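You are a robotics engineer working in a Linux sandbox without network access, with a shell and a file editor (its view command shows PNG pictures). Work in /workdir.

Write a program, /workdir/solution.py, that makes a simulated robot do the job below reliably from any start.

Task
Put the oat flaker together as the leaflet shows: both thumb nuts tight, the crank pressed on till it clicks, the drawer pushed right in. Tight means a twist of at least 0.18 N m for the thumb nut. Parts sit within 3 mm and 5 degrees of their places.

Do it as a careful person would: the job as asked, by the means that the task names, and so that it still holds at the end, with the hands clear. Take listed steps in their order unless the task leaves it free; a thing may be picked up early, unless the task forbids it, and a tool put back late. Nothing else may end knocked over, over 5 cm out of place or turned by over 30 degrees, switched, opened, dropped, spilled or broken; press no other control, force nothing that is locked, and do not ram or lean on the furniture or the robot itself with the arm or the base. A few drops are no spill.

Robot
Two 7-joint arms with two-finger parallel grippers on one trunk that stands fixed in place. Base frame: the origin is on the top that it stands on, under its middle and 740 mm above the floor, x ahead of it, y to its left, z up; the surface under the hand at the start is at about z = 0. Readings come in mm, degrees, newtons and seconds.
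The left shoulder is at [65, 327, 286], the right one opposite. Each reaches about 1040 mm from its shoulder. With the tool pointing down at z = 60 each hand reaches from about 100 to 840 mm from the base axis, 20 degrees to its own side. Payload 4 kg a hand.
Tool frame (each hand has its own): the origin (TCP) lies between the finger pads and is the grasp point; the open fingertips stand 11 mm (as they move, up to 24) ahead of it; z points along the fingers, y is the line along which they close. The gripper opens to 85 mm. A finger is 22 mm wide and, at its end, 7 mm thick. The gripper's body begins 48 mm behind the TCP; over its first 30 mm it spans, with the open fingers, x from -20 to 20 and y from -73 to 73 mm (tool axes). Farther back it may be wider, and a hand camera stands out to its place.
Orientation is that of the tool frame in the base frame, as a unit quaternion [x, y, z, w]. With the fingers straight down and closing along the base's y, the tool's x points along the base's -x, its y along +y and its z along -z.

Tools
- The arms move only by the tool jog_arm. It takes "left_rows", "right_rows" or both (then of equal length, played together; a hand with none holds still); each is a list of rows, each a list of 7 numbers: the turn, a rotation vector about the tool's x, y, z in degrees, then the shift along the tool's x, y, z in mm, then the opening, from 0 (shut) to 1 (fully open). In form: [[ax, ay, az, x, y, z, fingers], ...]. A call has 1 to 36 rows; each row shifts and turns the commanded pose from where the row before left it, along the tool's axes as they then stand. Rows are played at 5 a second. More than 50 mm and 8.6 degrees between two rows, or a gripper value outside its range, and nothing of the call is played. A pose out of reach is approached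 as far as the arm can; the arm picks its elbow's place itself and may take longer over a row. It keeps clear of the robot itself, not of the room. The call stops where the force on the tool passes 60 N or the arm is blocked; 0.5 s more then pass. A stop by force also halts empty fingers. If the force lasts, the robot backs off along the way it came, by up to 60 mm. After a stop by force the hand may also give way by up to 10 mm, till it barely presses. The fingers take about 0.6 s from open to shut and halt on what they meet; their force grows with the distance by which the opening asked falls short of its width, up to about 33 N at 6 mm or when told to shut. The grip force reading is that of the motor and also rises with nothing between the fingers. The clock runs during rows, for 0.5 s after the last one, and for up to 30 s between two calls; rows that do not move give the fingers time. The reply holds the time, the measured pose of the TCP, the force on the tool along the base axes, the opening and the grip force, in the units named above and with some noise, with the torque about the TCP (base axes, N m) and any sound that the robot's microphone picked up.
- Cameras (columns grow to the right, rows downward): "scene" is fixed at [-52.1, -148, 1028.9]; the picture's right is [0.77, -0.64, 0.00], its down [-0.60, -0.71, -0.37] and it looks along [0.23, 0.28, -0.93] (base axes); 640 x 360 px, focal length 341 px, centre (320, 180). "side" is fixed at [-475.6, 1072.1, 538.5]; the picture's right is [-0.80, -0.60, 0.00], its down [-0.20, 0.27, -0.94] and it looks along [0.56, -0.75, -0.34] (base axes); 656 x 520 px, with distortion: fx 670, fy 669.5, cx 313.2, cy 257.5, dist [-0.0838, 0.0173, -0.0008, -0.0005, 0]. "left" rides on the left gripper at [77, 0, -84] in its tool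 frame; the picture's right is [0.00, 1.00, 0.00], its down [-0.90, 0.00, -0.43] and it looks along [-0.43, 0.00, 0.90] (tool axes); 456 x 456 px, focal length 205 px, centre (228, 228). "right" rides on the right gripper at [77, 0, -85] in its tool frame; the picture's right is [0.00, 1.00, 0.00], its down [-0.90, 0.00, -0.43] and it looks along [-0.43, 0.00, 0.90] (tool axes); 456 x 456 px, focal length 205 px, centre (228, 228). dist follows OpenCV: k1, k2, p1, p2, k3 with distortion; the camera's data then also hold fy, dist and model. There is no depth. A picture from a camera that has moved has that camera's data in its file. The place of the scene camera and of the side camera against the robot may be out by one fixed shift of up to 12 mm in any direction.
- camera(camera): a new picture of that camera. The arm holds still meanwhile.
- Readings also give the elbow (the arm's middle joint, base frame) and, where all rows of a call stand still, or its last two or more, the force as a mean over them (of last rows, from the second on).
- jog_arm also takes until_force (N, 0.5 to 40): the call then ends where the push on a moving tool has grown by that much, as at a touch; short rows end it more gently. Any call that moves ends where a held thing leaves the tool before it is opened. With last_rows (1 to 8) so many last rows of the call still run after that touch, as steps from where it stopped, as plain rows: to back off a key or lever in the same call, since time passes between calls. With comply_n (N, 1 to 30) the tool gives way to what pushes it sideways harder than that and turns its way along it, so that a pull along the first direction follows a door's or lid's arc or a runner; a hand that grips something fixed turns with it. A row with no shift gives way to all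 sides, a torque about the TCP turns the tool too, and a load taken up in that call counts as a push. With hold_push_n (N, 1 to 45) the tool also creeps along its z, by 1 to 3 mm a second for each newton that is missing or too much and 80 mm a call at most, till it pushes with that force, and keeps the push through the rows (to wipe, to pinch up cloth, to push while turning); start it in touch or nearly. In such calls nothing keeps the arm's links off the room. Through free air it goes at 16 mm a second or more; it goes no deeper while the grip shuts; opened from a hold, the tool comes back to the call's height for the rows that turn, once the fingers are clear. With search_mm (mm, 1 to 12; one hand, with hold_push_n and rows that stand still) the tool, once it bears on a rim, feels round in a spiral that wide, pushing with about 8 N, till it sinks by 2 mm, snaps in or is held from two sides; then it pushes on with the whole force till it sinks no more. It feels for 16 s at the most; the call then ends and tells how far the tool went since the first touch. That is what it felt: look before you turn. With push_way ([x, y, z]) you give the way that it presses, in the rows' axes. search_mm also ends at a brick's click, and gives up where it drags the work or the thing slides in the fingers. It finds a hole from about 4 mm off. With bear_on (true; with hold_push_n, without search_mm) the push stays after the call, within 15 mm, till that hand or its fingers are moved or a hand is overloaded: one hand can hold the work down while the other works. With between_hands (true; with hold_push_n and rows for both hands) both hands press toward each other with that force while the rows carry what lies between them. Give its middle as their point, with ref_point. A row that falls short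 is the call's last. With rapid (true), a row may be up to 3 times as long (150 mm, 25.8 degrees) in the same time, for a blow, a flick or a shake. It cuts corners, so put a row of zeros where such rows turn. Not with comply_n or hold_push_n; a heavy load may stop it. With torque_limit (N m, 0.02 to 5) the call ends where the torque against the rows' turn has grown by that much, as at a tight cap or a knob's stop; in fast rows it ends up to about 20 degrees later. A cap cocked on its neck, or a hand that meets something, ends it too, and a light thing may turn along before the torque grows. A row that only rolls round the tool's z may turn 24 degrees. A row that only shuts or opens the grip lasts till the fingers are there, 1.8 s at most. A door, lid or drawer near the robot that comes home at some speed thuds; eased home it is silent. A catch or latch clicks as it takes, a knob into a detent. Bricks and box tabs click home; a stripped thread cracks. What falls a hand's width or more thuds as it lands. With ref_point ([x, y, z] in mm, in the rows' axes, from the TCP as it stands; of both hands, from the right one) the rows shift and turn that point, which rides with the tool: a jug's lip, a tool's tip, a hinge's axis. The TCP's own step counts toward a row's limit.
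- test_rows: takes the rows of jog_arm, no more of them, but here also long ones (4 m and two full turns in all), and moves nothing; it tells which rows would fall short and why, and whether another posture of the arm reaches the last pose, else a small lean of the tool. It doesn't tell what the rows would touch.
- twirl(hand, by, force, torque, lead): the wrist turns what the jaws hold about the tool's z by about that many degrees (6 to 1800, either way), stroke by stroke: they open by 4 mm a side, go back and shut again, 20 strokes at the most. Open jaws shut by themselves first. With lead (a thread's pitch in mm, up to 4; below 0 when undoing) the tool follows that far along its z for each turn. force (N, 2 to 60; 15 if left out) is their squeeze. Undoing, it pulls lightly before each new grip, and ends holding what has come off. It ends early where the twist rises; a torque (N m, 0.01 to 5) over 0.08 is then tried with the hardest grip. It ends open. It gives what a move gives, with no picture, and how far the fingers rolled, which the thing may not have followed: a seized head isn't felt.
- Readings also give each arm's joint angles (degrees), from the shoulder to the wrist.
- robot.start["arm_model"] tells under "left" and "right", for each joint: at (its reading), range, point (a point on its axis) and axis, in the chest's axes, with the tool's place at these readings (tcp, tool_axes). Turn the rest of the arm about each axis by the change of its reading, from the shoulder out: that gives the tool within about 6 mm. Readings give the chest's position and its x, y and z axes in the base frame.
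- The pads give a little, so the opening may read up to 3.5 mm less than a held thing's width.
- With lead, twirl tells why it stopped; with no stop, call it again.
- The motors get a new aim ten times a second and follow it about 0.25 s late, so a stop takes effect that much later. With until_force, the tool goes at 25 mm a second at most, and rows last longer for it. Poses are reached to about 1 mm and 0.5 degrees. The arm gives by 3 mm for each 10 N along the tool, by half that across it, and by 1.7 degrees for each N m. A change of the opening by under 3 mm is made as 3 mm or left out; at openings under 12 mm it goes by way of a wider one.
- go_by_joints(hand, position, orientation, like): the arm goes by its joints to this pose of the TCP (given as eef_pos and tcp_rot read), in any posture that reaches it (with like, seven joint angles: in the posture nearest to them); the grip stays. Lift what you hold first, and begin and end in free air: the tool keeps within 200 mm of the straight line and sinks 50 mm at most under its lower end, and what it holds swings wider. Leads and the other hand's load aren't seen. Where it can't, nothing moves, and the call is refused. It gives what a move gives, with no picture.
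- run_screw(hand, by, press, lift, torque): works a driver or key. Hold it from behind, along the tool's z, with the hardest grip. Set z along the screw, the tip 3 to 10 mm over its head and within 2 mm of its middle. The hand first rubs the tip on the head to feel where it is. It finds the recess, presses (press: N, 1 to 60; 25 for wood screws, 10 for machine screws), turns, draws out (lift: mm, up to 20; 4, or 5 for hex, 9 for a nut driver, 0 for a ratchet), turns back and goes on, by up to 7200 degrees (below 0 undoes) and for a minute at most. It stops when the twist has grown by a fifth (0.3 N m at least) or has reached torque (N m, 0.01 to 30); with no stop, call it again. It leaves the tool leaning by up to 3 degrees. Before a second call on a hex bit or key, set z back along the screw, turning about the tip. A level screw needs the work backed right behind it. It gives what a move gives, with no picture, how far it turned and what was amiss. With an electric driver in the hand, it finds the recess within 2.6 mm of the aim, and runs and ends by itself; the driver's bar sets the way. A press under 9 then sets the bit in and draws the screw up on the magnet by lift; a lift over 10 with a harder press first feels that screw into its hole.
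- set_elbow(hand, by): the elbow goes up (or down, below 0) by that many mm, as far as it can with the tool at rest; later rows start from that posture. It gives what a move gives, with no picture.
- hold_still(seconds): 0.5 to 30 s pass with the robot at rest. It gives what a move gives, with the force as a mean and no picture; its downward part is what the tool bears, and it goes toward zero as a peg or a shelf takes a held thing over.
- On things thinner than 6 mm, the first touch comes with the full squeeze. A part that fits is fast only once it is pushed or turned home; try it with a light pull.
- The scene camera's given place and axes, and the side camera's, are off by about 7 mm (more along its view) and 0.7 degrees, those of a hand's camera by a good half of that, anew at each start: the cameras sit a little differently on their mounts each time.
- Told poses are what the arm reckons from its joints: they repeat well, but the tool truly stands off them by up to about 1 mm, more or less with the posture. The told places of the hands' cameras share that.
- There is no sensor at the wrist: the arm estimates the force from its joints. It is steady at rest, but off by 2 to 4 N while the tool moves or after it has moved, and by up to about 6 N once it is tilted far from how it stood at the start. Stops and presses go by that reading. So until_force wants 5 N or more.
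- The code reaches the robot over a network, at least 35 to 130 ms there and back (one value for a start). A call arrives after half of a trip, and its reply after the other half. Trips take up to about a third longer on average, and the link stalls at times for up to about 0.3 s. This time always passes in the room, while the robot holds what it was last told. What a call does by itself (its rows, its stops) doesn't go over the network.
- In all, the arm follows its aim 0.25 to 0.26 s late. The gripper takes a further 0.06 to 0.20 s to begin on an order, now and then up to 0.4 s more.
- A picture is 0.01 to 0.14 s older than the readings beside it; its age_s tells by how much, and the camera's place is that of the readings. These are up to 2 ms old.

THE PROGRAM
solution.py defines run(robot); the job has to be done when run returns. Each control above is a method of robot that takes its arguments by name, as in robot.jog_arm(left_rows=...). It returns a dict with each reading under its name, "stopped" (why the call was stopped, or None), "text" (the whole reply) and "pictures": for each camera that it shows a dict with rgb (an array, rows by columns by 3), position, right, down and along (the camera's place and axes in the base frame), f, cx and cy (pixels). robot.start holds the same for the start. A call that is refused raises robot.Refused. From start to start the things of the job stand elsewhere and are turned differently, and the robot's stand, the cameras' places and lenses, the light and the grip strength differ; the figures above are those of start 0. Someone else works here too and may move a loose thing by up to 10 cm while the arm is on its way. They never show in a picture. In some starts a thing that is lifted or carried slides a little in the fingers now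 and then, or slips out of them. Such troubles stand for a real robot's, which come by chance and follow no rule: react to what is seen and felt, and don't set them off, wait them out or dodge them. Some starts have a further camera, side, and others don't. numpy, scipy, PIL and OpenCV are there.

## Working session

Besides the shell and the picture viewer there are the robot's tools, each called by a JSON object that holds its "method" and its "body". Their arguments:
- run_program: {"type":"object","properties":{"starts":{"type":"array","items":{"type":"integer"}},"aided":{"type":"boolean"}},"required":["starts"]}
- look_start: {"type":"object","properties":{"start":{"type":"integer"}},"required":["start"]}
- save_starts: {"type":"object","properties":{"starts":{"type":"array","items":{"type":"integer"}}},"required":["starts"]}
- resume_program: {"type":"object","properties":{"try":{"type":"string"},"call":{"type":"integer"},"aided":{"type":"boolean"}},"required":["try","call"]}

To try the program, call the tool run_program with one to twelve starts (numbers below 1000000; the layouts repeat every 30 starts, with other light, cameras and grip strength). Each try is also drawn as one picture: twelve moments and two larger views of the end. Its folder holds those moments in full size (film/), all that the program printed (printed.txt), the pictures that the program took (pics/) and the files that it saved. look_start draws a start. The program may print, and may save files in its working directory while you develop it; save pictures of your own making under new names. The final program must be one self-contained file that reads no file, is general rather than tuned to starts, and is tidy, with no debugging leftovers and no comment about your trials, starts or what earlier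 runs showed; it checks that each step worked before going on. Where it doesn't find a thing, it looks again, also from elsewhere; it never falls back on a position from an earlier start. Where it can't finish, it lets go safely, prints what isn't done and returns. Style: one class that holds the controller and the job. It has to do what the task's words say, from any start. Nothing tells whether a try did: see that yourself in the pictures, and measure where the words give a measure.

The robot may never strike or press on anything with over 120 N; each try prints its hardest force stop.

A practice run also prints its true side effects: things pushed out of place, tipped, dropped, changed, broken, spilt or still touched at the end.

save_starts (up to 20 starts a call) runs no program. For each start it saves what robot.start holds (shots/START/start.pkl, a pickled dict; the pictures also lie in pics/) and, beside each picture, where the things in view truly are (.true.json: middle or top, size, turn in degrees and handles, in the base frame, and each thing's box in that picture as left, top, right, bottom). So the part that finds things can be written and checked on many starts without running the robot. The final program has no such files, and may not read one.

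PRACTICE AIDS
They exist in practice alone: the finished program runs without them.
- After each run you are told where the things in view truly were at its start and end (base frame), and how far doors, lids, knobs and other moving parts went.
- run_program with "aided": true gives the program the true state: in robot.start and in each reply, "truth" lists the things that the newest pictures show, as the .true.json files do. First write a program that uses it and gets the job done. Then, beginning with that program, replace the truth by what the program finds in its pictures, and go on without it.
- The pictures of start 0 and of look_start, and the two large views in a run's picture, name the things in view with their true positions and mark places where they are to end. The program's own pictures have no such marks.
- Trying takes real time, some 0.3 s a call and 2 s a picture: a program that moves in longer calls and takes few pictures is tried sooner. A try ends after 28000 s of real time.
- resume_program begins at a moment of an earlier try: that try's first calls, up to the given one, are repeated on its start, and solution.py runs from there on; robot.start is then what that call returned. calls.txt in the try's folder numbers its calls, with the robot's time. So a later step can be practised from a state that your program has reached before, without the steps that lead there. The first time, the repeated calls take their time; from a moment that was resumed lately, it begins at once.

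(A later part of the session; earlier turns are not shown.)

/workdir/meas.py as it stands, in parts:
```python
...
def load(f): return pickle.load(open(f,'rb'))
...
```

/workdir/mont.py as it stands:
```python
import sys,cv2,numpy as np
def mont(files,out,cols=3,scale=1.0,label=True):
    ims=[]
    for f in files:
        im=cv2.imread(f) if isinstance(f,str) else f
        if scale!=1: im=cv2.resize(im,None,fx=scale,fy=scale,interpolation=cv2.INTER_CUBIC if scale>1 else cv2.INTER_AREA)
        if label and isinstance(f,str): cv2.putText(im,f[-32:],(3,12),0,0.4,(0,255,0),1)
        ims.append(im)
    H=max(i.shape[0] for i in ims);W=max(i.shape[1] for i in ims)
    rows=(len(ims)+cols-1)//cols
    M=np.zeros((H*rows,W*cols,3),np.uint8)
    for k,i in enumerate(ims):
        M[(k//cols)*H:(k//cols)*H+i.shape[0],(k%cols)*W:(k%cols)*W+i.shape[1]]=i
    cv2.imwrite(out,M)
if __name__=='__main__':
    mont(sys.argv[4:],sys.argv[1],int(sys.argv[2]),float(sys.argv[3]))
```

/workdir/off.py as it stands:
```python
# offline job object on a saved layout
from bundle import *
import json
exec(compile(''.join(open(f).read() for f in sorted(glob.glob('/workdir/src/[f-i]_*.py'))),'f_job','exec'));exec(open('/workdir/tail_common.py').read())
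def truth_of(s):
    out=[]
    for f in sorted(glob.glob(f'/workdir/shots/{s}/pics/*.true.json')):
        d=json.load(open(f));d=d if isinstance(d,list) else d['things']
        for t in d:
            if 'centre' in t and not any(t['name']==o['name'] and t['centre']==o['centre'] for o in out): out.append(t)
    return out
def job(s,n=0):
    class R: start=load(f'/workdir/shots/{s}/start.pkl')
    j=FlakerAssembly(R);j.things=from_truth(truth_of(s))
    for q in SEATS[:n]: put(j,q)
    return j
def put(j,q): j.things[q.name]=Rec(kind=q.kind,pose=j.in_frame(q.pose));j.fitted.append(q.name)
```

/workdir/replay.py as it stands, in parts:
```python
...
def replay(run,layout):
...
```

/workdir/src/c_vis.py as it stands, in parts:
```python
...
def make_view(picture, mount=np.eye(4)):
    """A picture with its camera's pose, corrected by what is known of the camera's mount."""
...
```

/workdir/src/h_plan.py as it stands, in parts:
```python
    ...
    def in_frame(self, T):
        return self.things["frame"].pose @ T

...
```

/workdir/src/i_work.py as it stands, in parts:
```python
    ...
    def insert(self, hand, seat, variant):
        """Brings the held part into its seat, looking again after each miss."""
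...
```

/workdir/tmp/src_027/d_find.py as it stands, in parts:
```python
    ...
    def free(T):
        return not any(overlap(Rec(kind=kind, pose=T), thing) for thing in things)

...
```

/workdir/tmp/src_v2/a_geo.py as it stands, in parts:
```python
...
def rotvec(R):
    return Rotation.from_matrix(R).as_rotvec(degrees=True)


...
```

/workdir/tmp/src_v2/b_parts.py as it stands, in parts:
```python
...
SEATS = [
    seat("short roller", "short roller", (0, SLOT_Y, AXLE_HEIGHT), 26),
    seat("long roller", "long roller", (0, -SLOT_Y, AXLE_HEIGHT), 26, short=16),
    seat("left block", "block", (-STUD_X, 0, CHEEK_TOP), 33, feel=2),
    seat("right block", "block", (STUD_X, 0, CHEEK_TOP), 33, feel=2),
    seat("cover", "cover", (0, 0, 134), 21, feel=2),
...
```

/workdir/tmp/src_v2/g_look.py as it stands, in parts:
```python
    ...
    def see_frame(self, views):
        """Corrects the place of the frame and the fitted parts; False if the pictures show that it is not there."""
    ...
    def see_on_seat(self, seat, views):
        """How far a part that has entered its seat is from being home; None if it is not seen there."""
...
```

{"method": "run_program", "body": {"starts": [270,271,272,273,274,275,276,277,278,279]}}

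```text
start 270: the program ran to its end; ended at 1331 s after 556 calls; force stops 0; side effects: none; picture: runs/047_start270/film.png
truly, at the start (base frame, mm): oat flaker frame middle [305.0, 166.0, 78.0], turned -93.0 degrees; short roller middle [282.0, 444.0, 28.0], turned 7.0 degrees; long roller middle [224.0, 422.0, 28.0], turned 7.0 degrees; bearing block middle [170.0, 311.0, 23.0], turned -108.0 degrees; bearing block middle [243.0, 20.0, 15.0], turned -47.0 degrees; roller cover middle [163.0, 418.0, 21.0], turned -83.0 degrees; oat hopper middle [409.0, -3.0, 39.0], turned -139.0 degrees; oat drawer middle [194.0, -264.0, 31.0], turned 173.0 degrees; thumb nut middle [202.0, -154.0, 17.0], turned -97.0 degrees; thumb nut middle [261.0, -161.0, 17.0], turned -97.0 degrees; flaker crank middle [294.0, -279.0, 19.0], turned -102.0 degrees; oat flaker leaflet middle [523.0, 330.0, 133.0], turned -82.0 degrees; hopper board middle [253.0, -236.0, 9.0], turned -97.0 degrees; roller board middle [228.0, 391.0, 16.0], turned -83.0 degrees
truly, at the end (base frame, mm): oat flaker frame middle [305.0, 166.0, 78.0], turned -93.0 degrees; short roller middle [343.0, 164.0, 100.0], turned -3.0 degrees; long roller middle [306.0, 153.0, 100.0], turned 177.0 degrees; bearing block middle [323.0, 123.0, 119.0], turned -93.0 degrees; bearing block middle [327.0, 207.0, 119.0], turned -93.0 degrees; roller cover middle [326.0, 166.0, 137.0], turned -93.0 degrees; oat hopper middle [325.0, 165.0, 171.0], turned -114.0 degrees; oat drawer middle [312.0, 167.0, 37.0], turned -93.0 degrees; thumb nut middle [323.0, 123.0, 148.0], turned -98.0 degrees; thumb nut middle [327.0, 207.0, 148.0], turned -28.0 degrees; flaker crank middle [300.0, 73.0, 70.0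], turned -3.0 degrees; arepa press lid middle [492.0, 935.0, 330.0], turned to 110.0 degrees (shut 0.0, open 110.0); arepa press middle [322.0, 931.0, 180.0], turned -89.0 degrees; roller board middle [228.0, 391.0, 16.0], turned -83.0 degrees; dish cloth middle [83.0, 897.0, 162.0], its own corners [[4.0, 964.0, 161.0], [5.0, 961.0, 163.0], [156.0, 964.0, 162.0], [155.0, 965.0, 161.0]], 52% lying open
truly, parts that move: arepa press lid turns from 0 (shut) to 110 (open) degrees: 110 at the start, 110 to 110 on the way, 110 at the end
Setback with the left block: the fingers missed the left block
Setback with the left nut: the left nut slipped out of the fingers
The oat flaker is assembled.

start 271: the program ran to its end; ended at 1478 s after 597 calls; force stops 0; side effects: none; picture: runs/047_start271/film.png
truly, at the start (base frame, mm): oat flaker frame middle [263.0, 30.0, 78.0], turned -101.0 degrees; short roller middle [291.0, 328.0, 28.0], turned -6.0 degrees; long roller middle [230.0, 320.0, 28.0], turned -6.0 degrees; bearing block middle [173.0, 217.0, 23.0], turned -96.0 degrees; bearing block middle [378.0, 171.0, 15.0], turned -149.0 degrees; roller cover middle [170.0, 331.0, 21.0], turned -96.0 degrees; oat hopper middle [217.0, -121.0, 39.0], turned -94.0 degrees; oat drawer middle [169.0, -414.0, 31.0], turned 175.0 degrees; thumb nut middle [174.0, -304.0, 17.0], turned -95.0 degrees; thumb nut middle [234.0, -310.0, 17.0], turned -95.0 degrees; flaker crank middle [270.0, -426.0, 19.0], turned -100.0 degrees; oat flaker leaflet middle [526.0, 158.0, 133.0], turned -92.0 degrees; hopper board middle [227.0, -384.0, 9.0], turned -95.0 degrees; roller board middle [228.0, 290.0, 16.0], turned -96.0 degrees
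truly, at the end (base frame, mm): oat flaker frame middle [266.0, 33.0, 78.0], turned -110.0 degrees; short roller middle [302.0, 20.0, 100.0], turned -20.0 degrees; long roller middle [263.0, 20.0, 100.0], turned 160.0 degrees; bearing block middle [300.0, 66.0, 119.0], turned -110.0 degrees; bearing block middle [271.0, -14.0, 119.0], turned -110.0 degrees; roller cover middle [286.0, 26.0, 137.0], turned -110.0 degrees; oat hopper middle [285.0, 27.0, 171.0], turned -114.0 degrees; oat drawer middle [273.0, 31.0, 37.0], turned -110.0 degrees; thumb nut middle [271.0, -14.0, 148.0], turned -138.0 degrees; thumb nut middle [299.0, 65.0, 148.0], turned -129.0 degrees; flaker crank middle [235.0, -56.0, 70.0], turned -20.0 degrees; arepa press lid middle [514.0, 816.0, 330.0], turned to 110.0 degrees (shut 0.0, open 110.0); arepa press middle [344.0, 819.0, 180.0], turned -91.0 degrees; dish cloth middle [103.0, 794.0, 162.0], its own corners [[27.0, 865.0, 161.0], [28.0, 861.0, 163.0], [179.0, 859.0, 162.0], [178.0, 860.0, 161.0]], 52% lying open; hopper board middle [227.0, -385.0, 9.0], turned -95.0 degrees
truly, parts that move: arepa press lid turns from 0 (shut) to 110 (open) degrees: 110 at the start, 110 to 110 on the way, 110 at the end
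Setback with the crank: the crank slipped out of the fingers
The oat flaker is assembled.

start 272: the program ran to its end; ended at 1172 s after 488 calls; force stops 0; side effects: none; picture: runs/047_start272/film.png
truly, at the start (base frame, mm): oat flaker frame middle [320.0, 114.0, 78.0], turned -102.0 degrees; short roller middle [348.0, 404.0, 28.0], turned 3.0 degrees; long roller middle [288.0, 387.0, 28.0], turned 3.0 degrees; bearing block middle [247.0, 277.0, 23.0], turned -87.0 degrees; bearing block middle [400.0, 304.0, 19.0], turned -110.0 degrees; roller cover middle [227.0, 389.0, 21.0], turned -87.0 degrees; oat hopper middle [416.0, -75.0, 39.0], turned 46.0 degrees; oat drawer middle [244.0, -340.0, 31.0], turned -174.0 degrees; thumb nut middle [227.0, -231.0, 17.0], turned -84.0 degrees; thumb nut middle [287.0, -225.0, 17.0], turned -84.0 degrees; flaker crank middle [345.0, -332.0, 19.0], turned -89.0 degrees; oat flaker leaflet middle [556.0, 245.0, 133.0], turned -89.0 degrees; hopper board middle [295.0, -299.0, 9.0], turned -84.0 degrees; roller board middle [290.0, 357.0, 16.0], turned -87.0 degrees
truly, at the end (base frame, mm): oat flaker frame middle [320.0, 114.0, 78.0], turned -102.0 degrees; short roller middle [358.0, 106.0, 100.0], turned -12.0 degrees; long roller middle [319.0, 101.0, 100.0], turned 168.0 degrees; bearing block middle [331.0, 68.0, 119.0], turned -102.0 degrees; bearing block middle [349.0, 151.0, 119.0], turned -102.0 degrees; roller cover middle [339.0, 109.0, 137.0], turned -103.0 degrees; oat hopper middle [339.0, 110.0, 171.0], turned 68.0 degrees; oat drawer middle [327.0, 111.0, 37.0], turned -102.0 degrees; thumb nut middle [348.0, 151.0, 148.0], turned 7.0 degrees; thumb nut middle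 [331.0, 69.0, 148.0], turned -13.0 degrees; flaker crank middle [301.0, 22.0, 70.0], turned -12.0 degrees; dish cloth middle [126.0, 864.0, 162.0], its own corners [[47.0, 931.0, 161.0], [48.0, 927.0, 163.0], [199.0, 932.0, 162.0], [198.0, 933.0, 161.0]], 52% lying open; arepa press middle [366.0, 900.0, 180.0], turned -88.0 degrees; arepa press lid middle [535.0, 905.0, 330.0], turned to 110.0 degrees (shut 0.0, open 110.0)
truly, parts that move: arepa press lid turns from 0 (shut) to 110 (open) degrees: 110 at the start, 110 to 110 on the way, 110 at the end
The oat flaker is assembled.

start 273: the program ran to its end; ended at 1227 s after 516 calls; force stops 0; side effects: none; picture: runs/047_start273/film.png
truly, at the start (base frame, mm): oat flaker frame middle [300.0, 95.0, 78.0], turned -78.0 degrees; short roller middle [339.0, 383.0, 28.0], turned 0.0 degrees; long roller middle [279.0, 368.0, 28.0], turned 0.0 degrees; bearing block middle [233.0, 259.0, 23.0], turned -90.0 degrees; bearing block middle [454.0, 150.0, 15.0], turned -173.0 degrees; roller cover middle [218.0, 372.0, 21.0], turned -90.0 degrees; oat hopper middle [407.0, -40.0, 39.0], turned 121.0 degrees; oat drawer middle [269.0, -362.0, 31.0], turned -177.0 degrees; thumb nut middle [258.0, -253.0, 17.0], turned -87.0 degrees; thumb nut middle [318.0, -250.0, 17.0], turned -87.0 degrees; flaker crank middle [370.0, -360.0, 19.0], turned -92.0 degrees; oat flaker leaflet middle [587.0, 282.0, 133.0], turned -89.0 degrees; hopper board middle [322.0, -325.0, 9.0], turned -87.0 degrees; roller board middle [280.0, 338.0, 16.0], turned -90.0 degrees
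truly, at the end (base frame, mm): oat flaker frame middle [300.0, 95.0, 78.0], turned -78.0 degrees; short roller middle [337.0, 103.0, 100.0], turned 12.0 degrees; long roller middle [304.0, 83.0, 100.0], turned -168.0 degrees; bearing block middle [311.0, 140.0, 119.0], turned -79.0 degrees; bearing block middle [327.0, 58.0, 119.0], turned 102.0 degrees; roller cover middle [319.0, 99.0, 137.0], turned -79.0 degrees; oat hopper middle [319.0, 99.0, 171.0], turned 162.0 degrees; oat drawer middle [307.0, 95.0, 37.0], turned -78.0 degrees; thumb nut middle [328.0, 58.0, 148.0], turned -4.0 degrees; thumb nut middle [311.0, 140.0, 148.0], turned 1.0 degrees; flaker crank middle [319.0, 3.0, 70.0], turned 12.0 degrees
Setback with the crank: the crank slipped out of the fingers
The oat flaker is assembled.

start 274: the program ran to its end; ended at 1463 s after 593 calls; force stops 0; side effects: none; picture: runs/047_start274/film.png
truly, at the start (base frame, mm): oat flaker frame middle [307.0, 77.0, 78.0], turned -96.0 degrees; short roller middle [387.0, 359.0, 28.0], turned -3.0 degrees; long roller middle [326.0, 348.0, 28.0], turned -3.0 degrees; bearing block middle [244.0, 277.0, 23.0], turned 90.0 degrees; bearing block middle [462.0, 375.0, 15.0], turned 9.0 degrees; roller cover middle [265.0, 356.0, 21.0], turned -93.0 degrees; oat hopper middle [520.0, -60.0, 39.0], turned -65.0 degrees; oat drawer middle [211.0, -362.0, 31.0], turned 177.0 degrees; thumb nut middle [213.0, -252.0, 17.0], turned -93.0 degrees; thumb nut middle [273.0, -255.0, 17.0], turned -93.0 degrees; flaker crank middle [312.0, -371.0, 19.0], turned -99.0 degrees; oat flaker leaflet middle [602.0, 211.0, 133.0], turned -94.0 degrees; roller board middle [325.0, 318.0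, 16.0], turned -93.0 degrees
truly, at the end (base frame, mm): oat flaker frame middle [307.0, 77.0, 78.0], turned -96.0 degrees; short roller middle [345.0, 73.0, 100.0], turned -6.0 degrees; long roller middle [307.0, 65.0, 100.0], turned 173.0 degrees; bearing block middle [322.0, 34.0, 119.0], turned 84.0 degrees; bearing block middle [332.0, 117.0, 119.0], turned -96.0 degrees; roller cover middle [327.0, 76.0, 137.0], turned -97.0 degrees; oat hopper middle [327.0, 76.0, 171.0], turned -42.0 degrees; oat drawer middle [315.0, 77.0, 37.0], turned -96.0 degrees; thumb nut middle [331.0, 117.0, 148.0], turned 9.0 degrees; thumb nut middle [322.0, 34.0, 148.0], turned -118.0 degrees; flaker crank middle [295.0, -15.0, 70.0], turned -7.0 degrees; dish cloth middle [196.0, 842.0, 162.0], its own corners [[122.0, 916.0, 161.0], [123.0, 912.0, 163.0], [274.0, 904.0, 162.0], [273.0, 905.0, 161.0]], 52% lying open; arepa press middle [437.0, 857.0, 180.0], turned -93.0 degrees; arepa press lid middle [607.0, 848.0, 330.0], turned to 110.0 degrees (shut 0.0, open 110.0)
truly, parts that move: arepa press lid turns from 0 (shut) to 110 (open) degrees: 110 at the start, 110 to 110 on the way, 110 at the end
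Setback with the hopper: the hopper is not where it was
Setback with the crank: the hopper seems to have left its seat
The oat flaker is assembled.

start 275: the program ran to its end; ended at 1353 s after 558 calls; force stops 0; side effects: none; picture: runs/047_start275/film.png
truly, at the start (base frame, mm): oat flaker frame middle [332.0, 60.0, 78.0], turned -106.0 degrees; short roller middle [371.0, 365.0, 28.0], turned -6.0 degrees; long roller middle [310.0, 357.0, 28.0], turned -6.0 degrees; bearing block middle [253.0, 253.0, 23.0], turned -96.0 degrees; bearing block middle [456.0, 407.0, 15.0], turned -153.0 degrees; roller cover middle [250.0, 367.0, 21.0], turned -96.0 degrees; oat hopper middle [247.0, -483.0, 39.0], turned 13.0 degrees; oat drawer middle [244.0, -369.0, 31.0], turned 180.0 degrees; thumb nut middle [239.0, -259.0, 17.0], turned -90.0 degrees; thumb nut middle [299.0, -259.0, 17.0], turned -90.0 degrees; flaker crank middle [345.0, -372.0, 19.0], turned -95.0 degrees; oat flaker leaflet middle [601.0, 260.0, 133.0], turned -88.0 degrees; hopper board middle [299.0, -334.0, 9.0], turned -90.0 degrees; roller board middle [308.0, 326.0, 16.0], turned -96.0 degrees
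truly, at the end (base frame, mm): oat flaker frame middle [333.0, 61.0, 78.0], turned -105.0 degrees; short roller middle [370.0, 51.0, 100.0], turned -15.0 degrees; long roller middle [331.0, 48.0, 100.0], turned 165.0 degrees; bearing block middle [363.0, 96.0, 119.0], turned -105.0 degrees; bearing block middle [341.0, 16.0, 119.0], turned 75.0 degrees; roller cover middle [353.0, 56.0, 137.0], turned -105.0 degrees; oat hopper middle [352.0, 56.0, 171.0], turned 29.0 degrees; oat drawer middle [340.0, 59.0, 37.0], turned -105.0 degrees; thumb nut middle [341.0, 15.0, 148.0], turned -31.0 degrees; thumb nut middle [363.0, 96.0, 148.0], turned -3.0 degrees; flaker crank middle [309.0, -30.0, 70.0], turned -15.0 degrees
Setback with the crank: the fingers missed the crank
Setback with the crank: the right hand met something
The oat flaker is assembled.

start 276: the program ran to its end; ended at 1533 s after 650 calls; force stops 0; side effects: none; picture: runs/047_start276/film.png
truly, at the start (base frame, mm): oat flaker frame middle [306.0, 124.0, 78.0], turned -101.0 degrees; short roller middle [362.0, 400.0, 28.0], turned 5.0 degrees; long roller middle [304.0, 380.0, 28.0], turned 5.0 degrees; bearing block middle [228.0, 268.0, 23.0], turned 72.0 degrees; bearing block middle [429.0, 503.0, 15.0], turned -68.0 degrees; roller cover middle [242.0, 379.0, 21.0], turned -85.0 degrees; oat hopper middle [551.0, -2.0, 39.0], turned -68.0 degrees; oat drawer middle [295.0, -339.0, 31.0], turned 176.0 degrees; thumb nut middle [297.0, -229.0, 17.0], turned -94.0 degrees; thumb nut middle [356.0, -232.0, 17.0], turned -94.0 degrees; flaker crank middle [395.0, -348.0, 19.0], turned -99.0 degrees; oat flaker leaflet middle [604.0, 283.0, 133.0], turned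 -86.0 degrees; roller board middle [307.0, 350.0, 16.0], turned -85.0 degrees; hopper board middle [352.0, -307.0, 9.0], turned -94.0 degrees
truly, at the end (base frame, mm): oat flaker frame middle [306.0, 125.0, 78.0], turned -101.0 degrees; short roller middle [344.0, 117.0, 100.0], turned -11.0 degrees; long roller middle [305.0, 111.0, 100.0], turned 169.0 degrees; bearing block middle [318.0, 80.0, 119.0], turned 79.0 degrees; bearing block middle [334.0, 162.0, 119.0], turned -102.0 degrees; roller cover middle [325.0, 120.0, 137.0], turned -102.0 degrees; oat hopper middle [326.0, 120.0, 171.0], turned -49.0 degrees; oat drawer middle [313.0, 123.0, 37.0], turned -101.0 degrees; thumb nut middle [317.0, 79.0, 148.0], turned -26.0 degrees; thumb nut middle [334.0, 162.0, 148.0], turned 112.0 degrees; flaker crank middle [288.0, 33.0, 70.0], turned -11.0 degrees
truly, parts that move: arepa press lid turns from 0 (shut) to 110 (open) degrees: 110 at the start, 110 to 110 on the way, 110 at the end
Setback with the left nut: the left nut slipped out of the fingers
Setback with the left nut: the left nut does not go in
Setback with the left nut: the left hand met something
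Setback with the left nut: the left nut slipped out of the fingers
Setback with the left nut: the left nut is not where it was
The oat flaker is assembled.

start 277: the program ran to its end; ended at 1133 s after 468 calls; force stops 0; side effects: none; picture: runs/047_start277/film.png
truly, at the start (base frame, mm): oat flaker frame middle [316.0, 51.0, 78.0], turned -87.0 degrees; short roller middle [347.0, 337.0, 28.0], turned 6.0 degrees; long roller middle [289.0, 317.0, 28.0], turned 6.0 degrees; bearing block middle [240.0, 197.0, 23.0], turned 89.0 degrees; bearing block middle [383.0, 232.0, 23.0], turned -72.0 degrees; roller cover middle [227.0, 314.0, 21.0], turned -84.0 degrees; oat hopper middle [427.0, -70.0, 39.0], turned 94.0 degrees; oat drawer middle [291.0, -403.0, 31.0], turned -174.0 degrees; thumb nut middle [274.0, -294.0, 17.0], turned -84.0 degrees; thumb nut middle [334.0, -288.0, 17.0], turned -84.0 degrees; flaker crank middle [392.0, -395.0, 19.0], turned -89.0 degrees; oat flaker leaflet middle [584.0, 204.0, 133.0], turned -85.0 degrees; hopper board middle [342.0, -362.0, 9.0], turned -84.0 degrees; roller board middle [293.0, 286.0, 16.0], turned -84.0 degrees
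truly, at the end (base frame, mm): oat flaker frame middle [316.0, 51.0, 78.0], turned -87.0 degrees; short roller middle [355.0, 53.0, 100.0], turned 3.0 degrees; long roller middle [319.0, 38.0, 100.0], turned -177.0 degrees; bearing block middle [334.0, 94.0, 119.0], turned 93.0 degrees; bearing block middle [339.0, 10.0, 119.0], turned -87.0 degrees; roller cover middle [337.0, 53.0, 137.0], turned -87.0 degrees; oat hopper middle [337.0, 53.0, 171.0], turned 96.0 degrees; oat drawer middle [324.0, 51.0, 37.0], turned -87.0 degrees; thumb nut middle [339.0, 10.0, 148.0], turned -9.0 degrees; thumb nut middle [334.0, 94.0, 148.0], turned -93.0 degrees; flaker crank middle [322.0, -42.0, 70.0], turned 3.0 degrees
The oat flaker is assembled.

start 278: the program ran to its end; ended at 1086 s after 459 calls; force stops 0; side effects: none; picture: runs/047_start278/film.png
truly, at the start (base frame, mm): oat flaker frame middle [326.0, 68.0, 78.0], turned -81.0 degrees; short roller middle [363.0, 379.0, 28.0], turned -1.0 degrees; long roller middle [303.0, 367.0, 28.0], turned -1.0 degrees; bearing block middle [254.0, 259.0, 23.0], turned -91.0 degrees; bearing block middle [234.0, -52.0, 15.0], turned 104.0 degrees; roller cover middle [242.0, 372.0, 21.0], turned -91.0 degrees; oat hopper middle [444.0, -456.0, 39.0], turned -165.0 degrees; oat drawer middle [248.0, -305.0, 31.0], turned 169.0 degrees; thumb nut middle [264.0, -196.0, 17.0], turned -101.0 degrees; thumb nut middle [323.0, -207.0, 17.0], turned -101.0 degrees; flaker crank middle [347.0, -327.0, 19.0], turned -106.0 degrees; hopper board middle [309.0, -281.0, 9.0], turned -101.0 degrees; oat flaker leaflet middle [546.0, 217.0, 133.0], turned -90.0 degrees
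truly, at the end (base frame, mm): oat flaker frame middle [326.0, 68.0, 78.0], turned -81.0 degrees; short roller middle [364.0, 73.0, 100.0], turned 8.0 degrees; long roller middle [329.0, 55.0, 100.0], turned -171.0 degrees; bearing block middle [340.0, 113.0, 119.0], turned -81.0 degrees; bearing block middle [351.0, 29.0, 119.0], turned 99.0 degrees; roller cover middle [345.0, 71.0, 137.0], turned -81.0 degrees; oat hopper middle [345.0, 71.0, 171.0], turned -33.0 degrees; oat drawer middle [333.0, 70.0, 37.0], turned -81.0 degrees; thumb nut middle [339.0, 112.0, 148.0], turned -43.0 degrees; thumb nut middle [352.0, 29.0, 148.0], turned -47.0 degrees; flaker crank middle [340.0, -25.0, 70.0], turned 9.0 degrees; dish cloth middle [148.0, 839.0, 162.0], its own corners [[70.0, 908.0, 161.0], [70.0, 904.0, 163.0], [222.0, 906.0, 162.0], [221.0, 907.0, 161.0]], 52% lying open; arepa press middle [388.0, 872.0, 180.0], turned -89.0 degrees; arepa press lid middle [558.0, 875.0, 330.0], turned to 110.0 degrees (shut 0.0, open 110.0)
truly, parts that move: arepa press lid turns from 0 (shut) to 110 (open) degrees: 110 at the start, 110 to 110 on the way, 110 at the end
The oat flaker is assembled.

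start 279: the program ran to its end; ended at 1173 s after 494 calls; force stops 0; side effects: none; picture: runs/047_start279/film.png
truly, at the start (base frame, mm): oat flaker frame middle [305.0, 98.0, 78.0], turned -102.0 degrees; short roller middle [362.0, 394.0, 28.0], turned -4.0 degrees; long roller middle [301.0, 383.0, 28.0], turned -3.0 degrees; bearing block middle [248.0, 277.0, 23.0], turned -94.0 degrees; bearing block middle [438.0, 195.0, 15.0], turned -176.0 degrees; roller cover middle [240.0, 391.0, 21.0], turned -94.0 degrees; oat hopper middle [437.0, -125.0, 39.0], turned -6.0 degrees; oat drawer middle [228.0, -337.0, 31.0], turned 179.0 degrees; thumb nut middle [224.0, -227.0, 17.0], turned -91.0 degrees; thumb nut middle [284.0, -228.0, 17.0], turned -91.0 degrees; flaker crank middle [329.0, -341.0, 19.0], turned -96.0 degrees; oat flaker leaflet middle [586.0, 210.0, 133.0], turned -93.0 degrees; roller board middle [300.0, 352.0, 16.0], turned -94.0 degrees; hopper board middle [283.0, -303.0, 9.0], turned -91.0 degrees
truly, at the end (base frame, mm): oat flaker frame middle [306.0, 99.0, 78.0], turned -101.0 degrees; long roller middle [305.0, 86.0, 100.0], turned 169.0 degrees; bearing block middle [334.0, 136.0, 119.0], turned -101.0 degrees; bearing block middle [318.0, 54.0, 119.0], turned 78.0 degrees; roller cover middle [326.0, 96.0, 137.0], turned -101.0 degrees; oat hopper middle [325.0, 95.0, 171.0], turned 47.0 degrees; oat drawer middle [313.0, 98.0, 37.0], turned -101.0 degrees; thumb nut middle [334.0, 136.0, 148.0], turned 0.0 degrees; thumb nut middle [317.0, 54.0, 148.0], turned -25.0 degrees; flaker crank middle [288.0, 7.0, 70.0], turned -11.0 degrees; dish cloth middle [158.0, 865.0, 162.0], its own corners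 [[82.0, 936.0, 161.0], [83.0, 932.0, 163.0], [234.0, 930.0, 162.0], [233.0, 931.0, 161.0]], 52% lying open; arepa press middle [399.0, 891.0, 180.0], turned -91.0 degrees; arepa press lid middle [569.0, 889.0, 330.0], turned to 110.0 degrees (shut 0.0, open 110.0)
truly, parts that move: arepa press lid turns from 0 (shut) to 110 (open) degrees: 110 at the start, 110 to 110 on the way, 110 at the end
Setback with the hopper: the hopper is not where it was
The oat flaker is assembled.
```

```bash
cd /workdir; cat > chk2.py <<'EOF'
# rows: start; frame x y yaw; short; long; block; block; cover; hopper; drawer; nut; nut; crank (x y each)
import sys,numpy as np
N='short long block block cover hopper drawer nut nut crank'.split()
W=dict(short=(0,38.5),long=(14.3,1.5),block=(42,20),cover=(0,20),hopper=(0,20),drawer=(0,7.5),nut=(42,20),crank=(94.5,1.5))
for l in sys.stdin:
    v=np.array(l.split(),float);a=np.radians(v[3]);R=np.array([[np.cos(a),-np.sin(a)],[np.sin(a),np.cos(a)]]);o=[]
    for n,p in zip(N,v[4:].reshape(-1,2)):
        q=(p-v[1:3])@R
        if n in('block','nut'): q[0]=abs(q[0])
        o.append(np.linalg.norm(q-W[n]))
    print(int(v[0]),np.round(o,1),'max',round(np.nanmax(o),1))
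EOF
cat chk.py | head -12; python chk2.py <<'EOF'
270 305 166 -93 343 164 306 153 323 123 327 207 326 166 325 165 312 167 323 123 327 207 300 73
271 266 33 -110 302 20 263 20 300 66 271 -14 286 26 285 27 273 31 271 -14 299 65 235 -56
272 320 114 -102 358 106 319 101 331 68 349 151 339 109 339 110 327 111 348 151 331 69 301 22
273 300 95 -78 337 103 304 83 311 140 327 58 319 99 319 99 307 95 328 58 311 140 319 3
274 307 77 -96 345 73 307 65 322 34 332 117 327 76 327 76 315 77 331 117 322 34 295 -15
275 333 61 -105 370 51 331 48 363 96 341 16 353 56 352 56 340 59 341 15 363 96 309 -30
276 306 125 -101 344 117 305 111 318 80 334 162 325 120 326 120 313 123 317 79 334 162 288 33
277 316 51 -87 355 53 319 38 334 94 339 10 337 53 337 53 324 51 339 10 334 94 322 -42
278 326 68 -81 364 73 329 55 340 113 351 29 345 71 345 71 333 70 339 112 352 29 340 -25
279 306 99 -101 nan nan 305 86 334 136 318 54 326 96 325 95 313 98 334 136 317 54 288 7
EOF
P=runs/047_start279/pics; Q=runs/047_start274/pics; grep -n "hold_still" runs/047_start274/calls.txt; ls $Q | grep png | sort -n | awk -F_ '$1>370' | tr '\n' ' '; python mont.py tmp/m.png 4 0.8 $(ls $P/*.png | sort -t/ -k4 -n | tail -8)
```

```text
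import numpy as np,sys
# per line: start frame(x y yaw) short(x y) long(x y) blockA blockB cover hopper drawer nutA nutB crank
names='short long block block cover hopper drawer nut nut crank'.split()
nom=dict(short=(0,18.5),long=(14,-18.5),block=(42,0),cover=(0,0),hopper=(0,0),drawer=(0,-12.5),nut=(42,0),crank=(94.5,-18.5))
for l in sys.stdin:
    v=list(map(float,l.split()));a=np.radians(v[3]);R=np.array([[np.cos(a),-np.sin(a)],[np.sin(a),np.cos(a)]])
    P=(np.reshape(v[4:],(-1,2))-v[1:3])@R+(0,-20);out=[]
    for n,p in zip(names,P):
        if n in('block','nut'): p[0]=abs(p[0])
        d=p-nom[n];out.append(f'{n} {d[0]:+.1f},{d[1]:+.1f}')
    print(int(v[0]),' | '.join(out))
270 [0.4 1.4 0.2 0.2 1.5 0.1 1.5 0.2 0.2 2.1] max 2.1
271 [0.2 1.1 0.9 0.9 1.2 0.9 0.6 0.9 0.6 0.3] max 1.2
272 [0.3 1.4 0.8 0.7 1.  0.6 1.5 0.3 0.3 1.1] max 1.5
273 [0.7 1.7 0.3 1.3 0.6 0.6 1.6 0.3 0.3 2.1] max 2.1
274 [0.3 2.4 1.  0.8 1.1 1.1 1.  0.4 1.  4.2] max 4.2
275 [0.2 1.2 0.4 0.9 0.7 0.4 0.3 0.5 0.4 1.2] max 1.2
276 [0.7 0.4 0.4 0.5 1.3 1.2 0.7 1.1 0.5 1.8] max 1.8
277 [0.6 1.4 0.2 0.8 1.4 1.4 0.6 0.8 0.2 1.4] max 1.4
278 [1.  1.1 0.9 1.5 0.8 0.8 0.9 0.6 0.7 2.3] max 2.3
279 [nan 1.3 0.5 0.4 0.9 0.7 0.6 0.5 0.6 1.8] max 1.8
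322:322 969.0 s hold_still
378:378 1050.8 s hold_still
403:403 1093.6 s hold_still
587:587 1449.4 s hold_still
588:588 1451.5 s hold_still
371_right.png 374_right.png 377_right.png 380_right.png 383_right.png 390_right.png 392_right.png 399_right.png 402_right.png 404_right.png 412_right.png 414_right.png 416_right.png 418_right.png 421_right.png 425_right.png 432_right.png 437_left.png 440_left.png 443_left.png 446_left.png 455_right.png 458_right.png 461_right.png 464_right.png 469_right.png 471_right.png 478_right.png 480_right.png 482_right.png 484_right.png 512_right.png 515_right.png 518_right.png 521_right.png 537_right.png 540_right.png 543_right.png 546_right.png 555_left.png 557_left.png 565_left.png 574_right.png 576_right.png 583_right.png 585_right.png 598_left.png 601_left.png 604_left.png 607_left.png 626_left.png 629_left.png 632_left.png 635_left.png 636_left.png 
```

View /workdir/tmp/m.png

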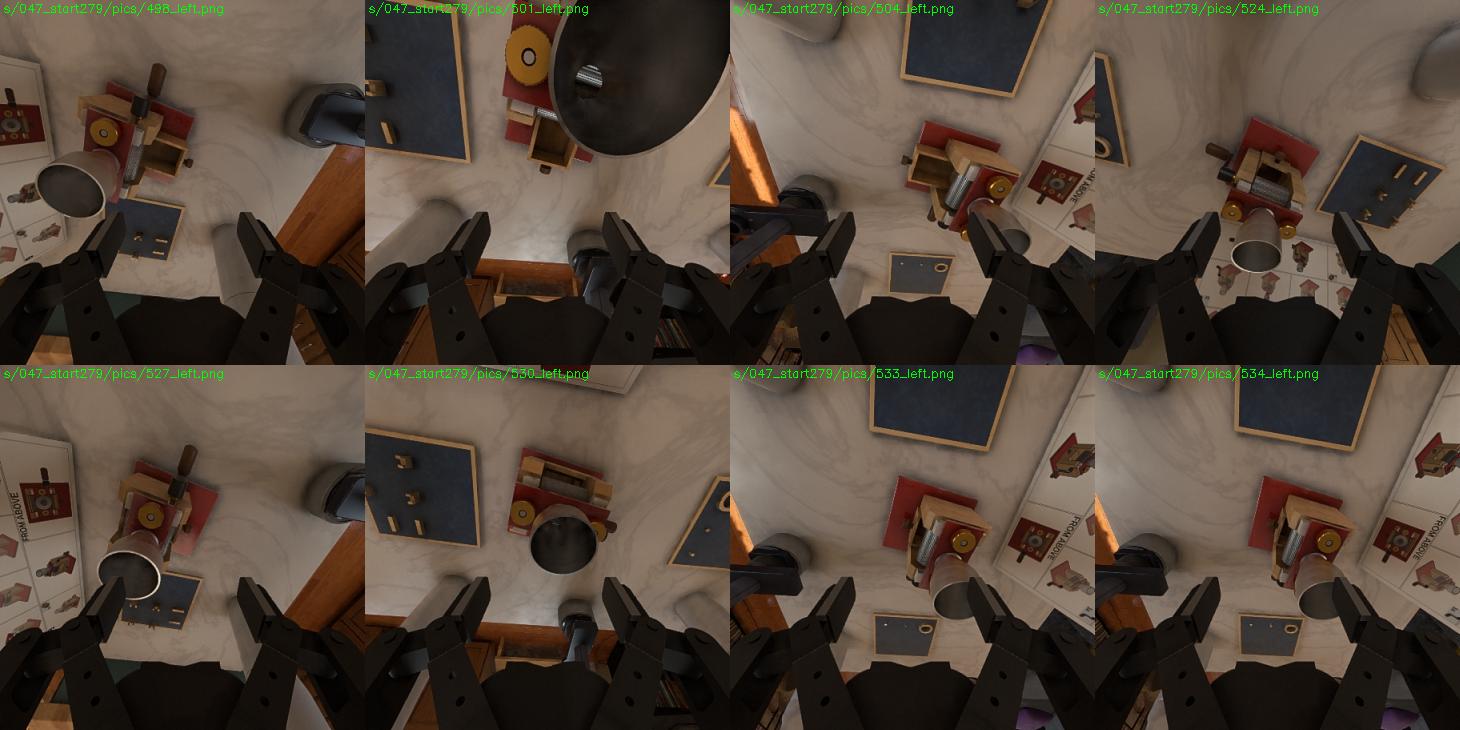

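```bash
cd /workdir && cat > tmp/z10.py <<'EOF'
import sys;sys.path.insert(0,'/workdir')
from replay import *
run=sys.argv[1]
j,truth=replay(run,int(run.split('start')[1])%30)
def view(n):
    f=glob.glob(f'runs/{run}/pics/{n}_*.json')[0];d=json.load(open(f));h=f[:-5].split('_')[-1];d['rgb']=cv2.imread(f[:-5]+'.png')[...,::-1].copy()
    v=make_view(d,j.arms[h].mount);v.free[255:]=False;return v
for q in SEATS: put(j,q)
V=[view(n) for n in sys.argv[2:]]
j.see_frame(V)
for q in SEATS:
    j.see_on_seat(q,V);T=inv(j.in_frame(q.pose))@j.things[q.name].pose;print('   ',q.name,T[:3,3],rotvec(T[:3,:3]))
EOF
timeout 500 python tmp/z10.py 047_start274 626 629 632 635 | tail -22; Q=runs/047_start274/pics; python mont.py tmp/m.png 4 0.8 $Q/412_right.png $Q/414_right.png $Q/416_right.png $Q/418_right.png $Q/421_right.png $Q/425_right.png $Q/432_right.png $Q/437_left.png; awk '$1>350 && $1<410' runs/047_start274/calls.txt | tr '\n' ';'
```

```text
  stock right nut 0.61 
  frame [ 0.06 -0.37 -0.18 -0.05 -0.02  0.27] 0.84 1137 
  seat short roller [ 0.55 -0.27 -1.24] 0.76 74 
    short roller [-0.55  0.27  1.24] [-0.    0.12  0.51]
  seat long roller [1.49 0.05 0.67] 0.64 230 
    long roller [-1.49 -0.05 -0.67] [-0.   -0.49 -0.48]
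  seat left block [-0.2  -0.64  0.19] 0.67 210 
    left block [ 0.2   0.64 -0.19] [-0.22  0.17 -0.05]
  seat right block [ 0.67  0.26 -0.48] 0.77 184 
    right block [-0.67 -0.26  0.48] [ 0.01 -0.03  0.63]
  seat cover [ 0.6  -0.18 -0.19] 0.81 546 
    cover [-0.6   0.18  0.19] [-0.72 -0.17 -0.38]
  seat left nut [ 0.02  0.   -0.71] 0.65 288 
    left nut [-0.02 -0.    0.71] [1.06 0.21 0.01]
  seat right nut [-0.02 -0.03 -0.4 ] 0.77 247 
    right nut [0.02 0.03 0.4 ] [-1.43  0.53  0.  ]
  seat hopper [ 0.45  0.63 -0.06] 0.8 558 
    hopper [-0.45 -0.63  0.06] [-0.3   0.05 -0.  ]
  seat crank [1.23 0.46 0.48] 0.77 518 
    crank [-1.23 -0.46 -0.48] [-4.71 -0.07 -0.96]
  seat drawer [0.27 0.07 0.24] 0.76 709 
    drawer [-0.27 -0.07 -0.24] [-0.25 -0.05 -0.12]
351 1010.1 s jog_arm;352 1012.3 s jog_arm;353 1013.8 s jog_arm;354 1015.4 s jog_arm;355 1017.0 s jog_arm;356 1017.0 s camera;357 1017.6 s test_rows;358 1022.6 s jog_arm;359 1022.6 s camera;360 1024.8 s jog_arm;361 1024.9 s camera;362 1026.1 s jog_arm;363 1028.7 s jog_arm;364 1030.6 s jog_arm;365 1031.8 s jog_arm;366 1032.0 s test_rows;367 1039.8 s jog_arm;368 1044.4 s jog_arm;369 1044.5 s camera;370 1045.5 s jog_arm;371 1045.6 s camera;372 1046.5 s jog_arm;373 1046.6 s camera;374 1047.5 s jog_arm;375 1047.6 s camera;376 1048.5 s jog_arm;377 1048.5 s camera;378 1050.8 s hold_still;379 1051.1 s test_rows;380 1058.5 s jog_arm;381 1058.5 s camera;382 1059.8 s jog_arm;383 1062.4 s jog_arm;384 1063.8 s jog_arm;385 1065.3 s jog_arm;386 1068.3 s jog_arm;387 1069.9 s jog_arm;388 1070.0 s camera;389 1070.1 s test_rows;390 1075.4 s jog_arm;391 1075.5 s test_rows;392 1081.2 s jog_arm;393 1081.3 s camera;394 1081.4 s test_rows;395 1084.2 s jog_arm;396 1084.2 s camera;397 1084.6 s test_rows;398 1088.1 s jog_arm;399 1088.2 s camera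;400 1088.2 s test_rows;401 1091.2 s jog_arm;402 1091.3 s camera;403 1093.6 s hold_still;404 1094.8 s jog_arm;405 1108.0 s go_by_joints;406 1108.1 s test_rows;407 1108.9 s jog_arm;408 1109.0 s test_rows;409 1113.9 s jog_arm;
```

View /workdir/tmp/m.png

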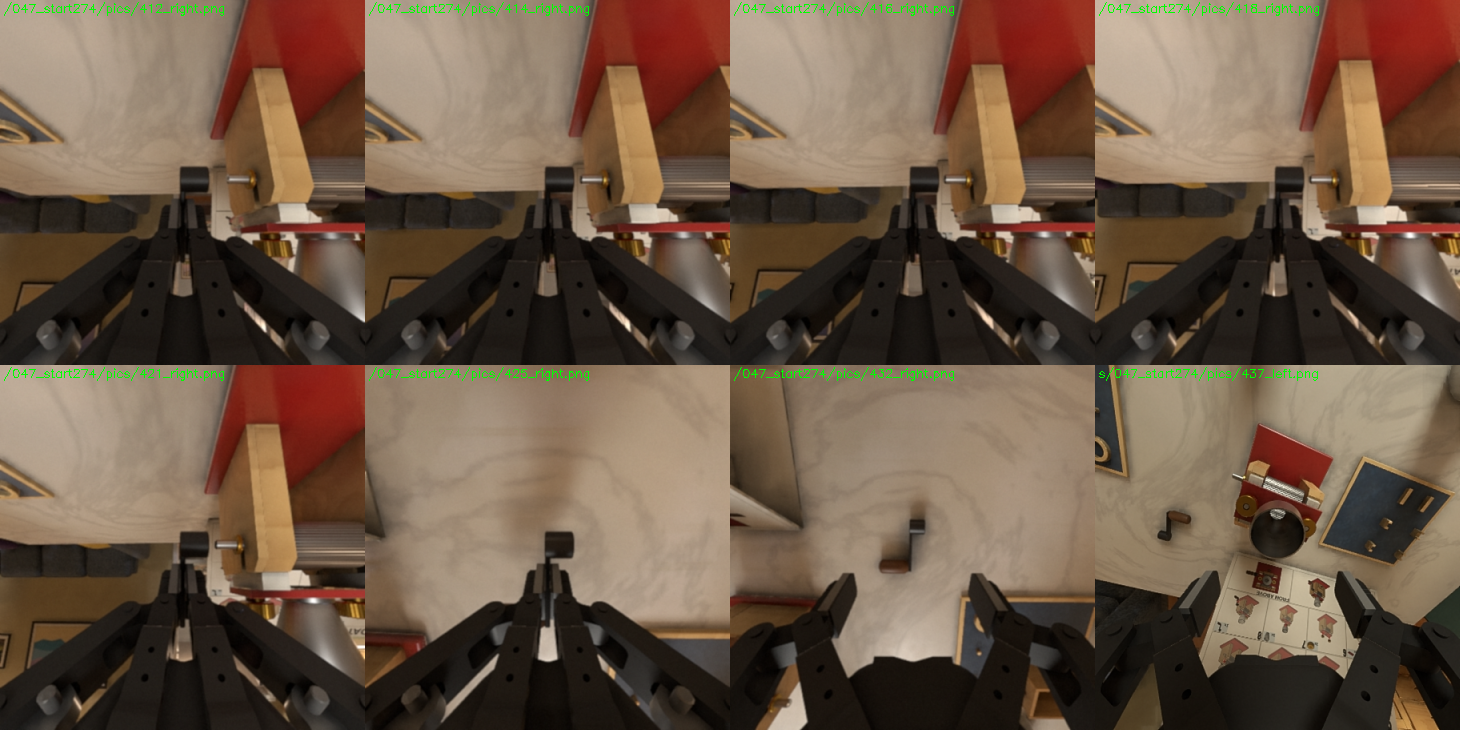

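```bash
cd /workdir && cat > around.py <<'EOF'
# around.py run k before after : montage of the pictures round the k-th hold_still (setback)
import sys,glob,os,json
from mont import mont
run='runs/'+sys.argv[1];L=[l.split() for l in open(run+'/calls.txt')]
P=[f for f in sorted(glob.glob(run+'/pics/*.png'),key=lambda f:int(os.path.basename(f).split('_')[0])) if not os.path.basename(f).startswith('000_')]
H=[i for i,l in enumerate(L) if l[3]=='hold_still'];print([L[i][:2] for i in H])
out=[]
for k in sys.argv[2].split(','):
    i=H[int(k)];n=sum(l[3]=='camera' for l in L[:i]);out+=P[n-int(sys.argv[3]):n+int(sys.argv[4])]
    print(' '.join(f'{l[0]}:{l[1]}:{l[3][:3]}' for l in L[i-14:i+8]))
for f in out: print(f[-14:],json.load(open(f[:-4]+'.json'))['position'])
mont(out,'tmp/m.png',4,0.8)
EOF
python around.py 047_start275 0,1 2 4
```

```text
[['347', '958.0'], ['378', '1022.6'], ['552', '1339.1'], ['553', '1341.2']]
333:934.5:jog 334:936.1:jog 335:937.7:jog 336:939.1:jog 337:939.2:cam 338:939.8:tes 339:945.6:jog 340:945.7:cam 341:948.2:jog 342:948.2:cam 343:950.0:jog 344:952.7:jog 345:954.3:jog 346:955.9:jog 347:958.0:hol 348:961.0:jog 349:961.1:tes 350:968.9:jog 351:971.8:jog 352:973.6:jog 353:978.3:go_ 354:978.4:tes
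364:988.7:tes 365:991.7:jog 366:993.5:jog 367:1000.5:go_ 368:1000.5:tes 369:1002.9:jog 370:1003.0:cam 371:1010.7:tes 372:1013.9:jog 373:1014.0:cam 374:1016.2:jog 375:1016.3:cam 376:1017.6:jog 377:1020.5:jog 378:1022.6:hol 379:1025.6:jog 380:1025.8:tes 381:1033.6:jog 382:1036.0:jog 383:1037.8:jog 384:1042.0:go_ 385:1042.1:tes
/380_right.png [302.9, -357.8, 231.2]
/382_right.png [302.6, -357.6, 190.9]
/398_right.png [221.7, -313.4, 261.3]
/401_right.png [332.7, -243.2, 262.0]
/404_right.png [413.0, -347.4, 261.8]
/411_right.png [307.6, -435.7, 261.7]
/414_right.png [310.3, -310.0, 230.1]
/416_right.png [309.6, -310.5, 189.9]
/430_right.png [224.4, -265.3, 262.1]
/433_right.png [335.0, -194.3, 261.6]
/436_right.png [415.2, -298.6, 262.2]
/443_right.png [308.7, -388.4, 261.7]
```

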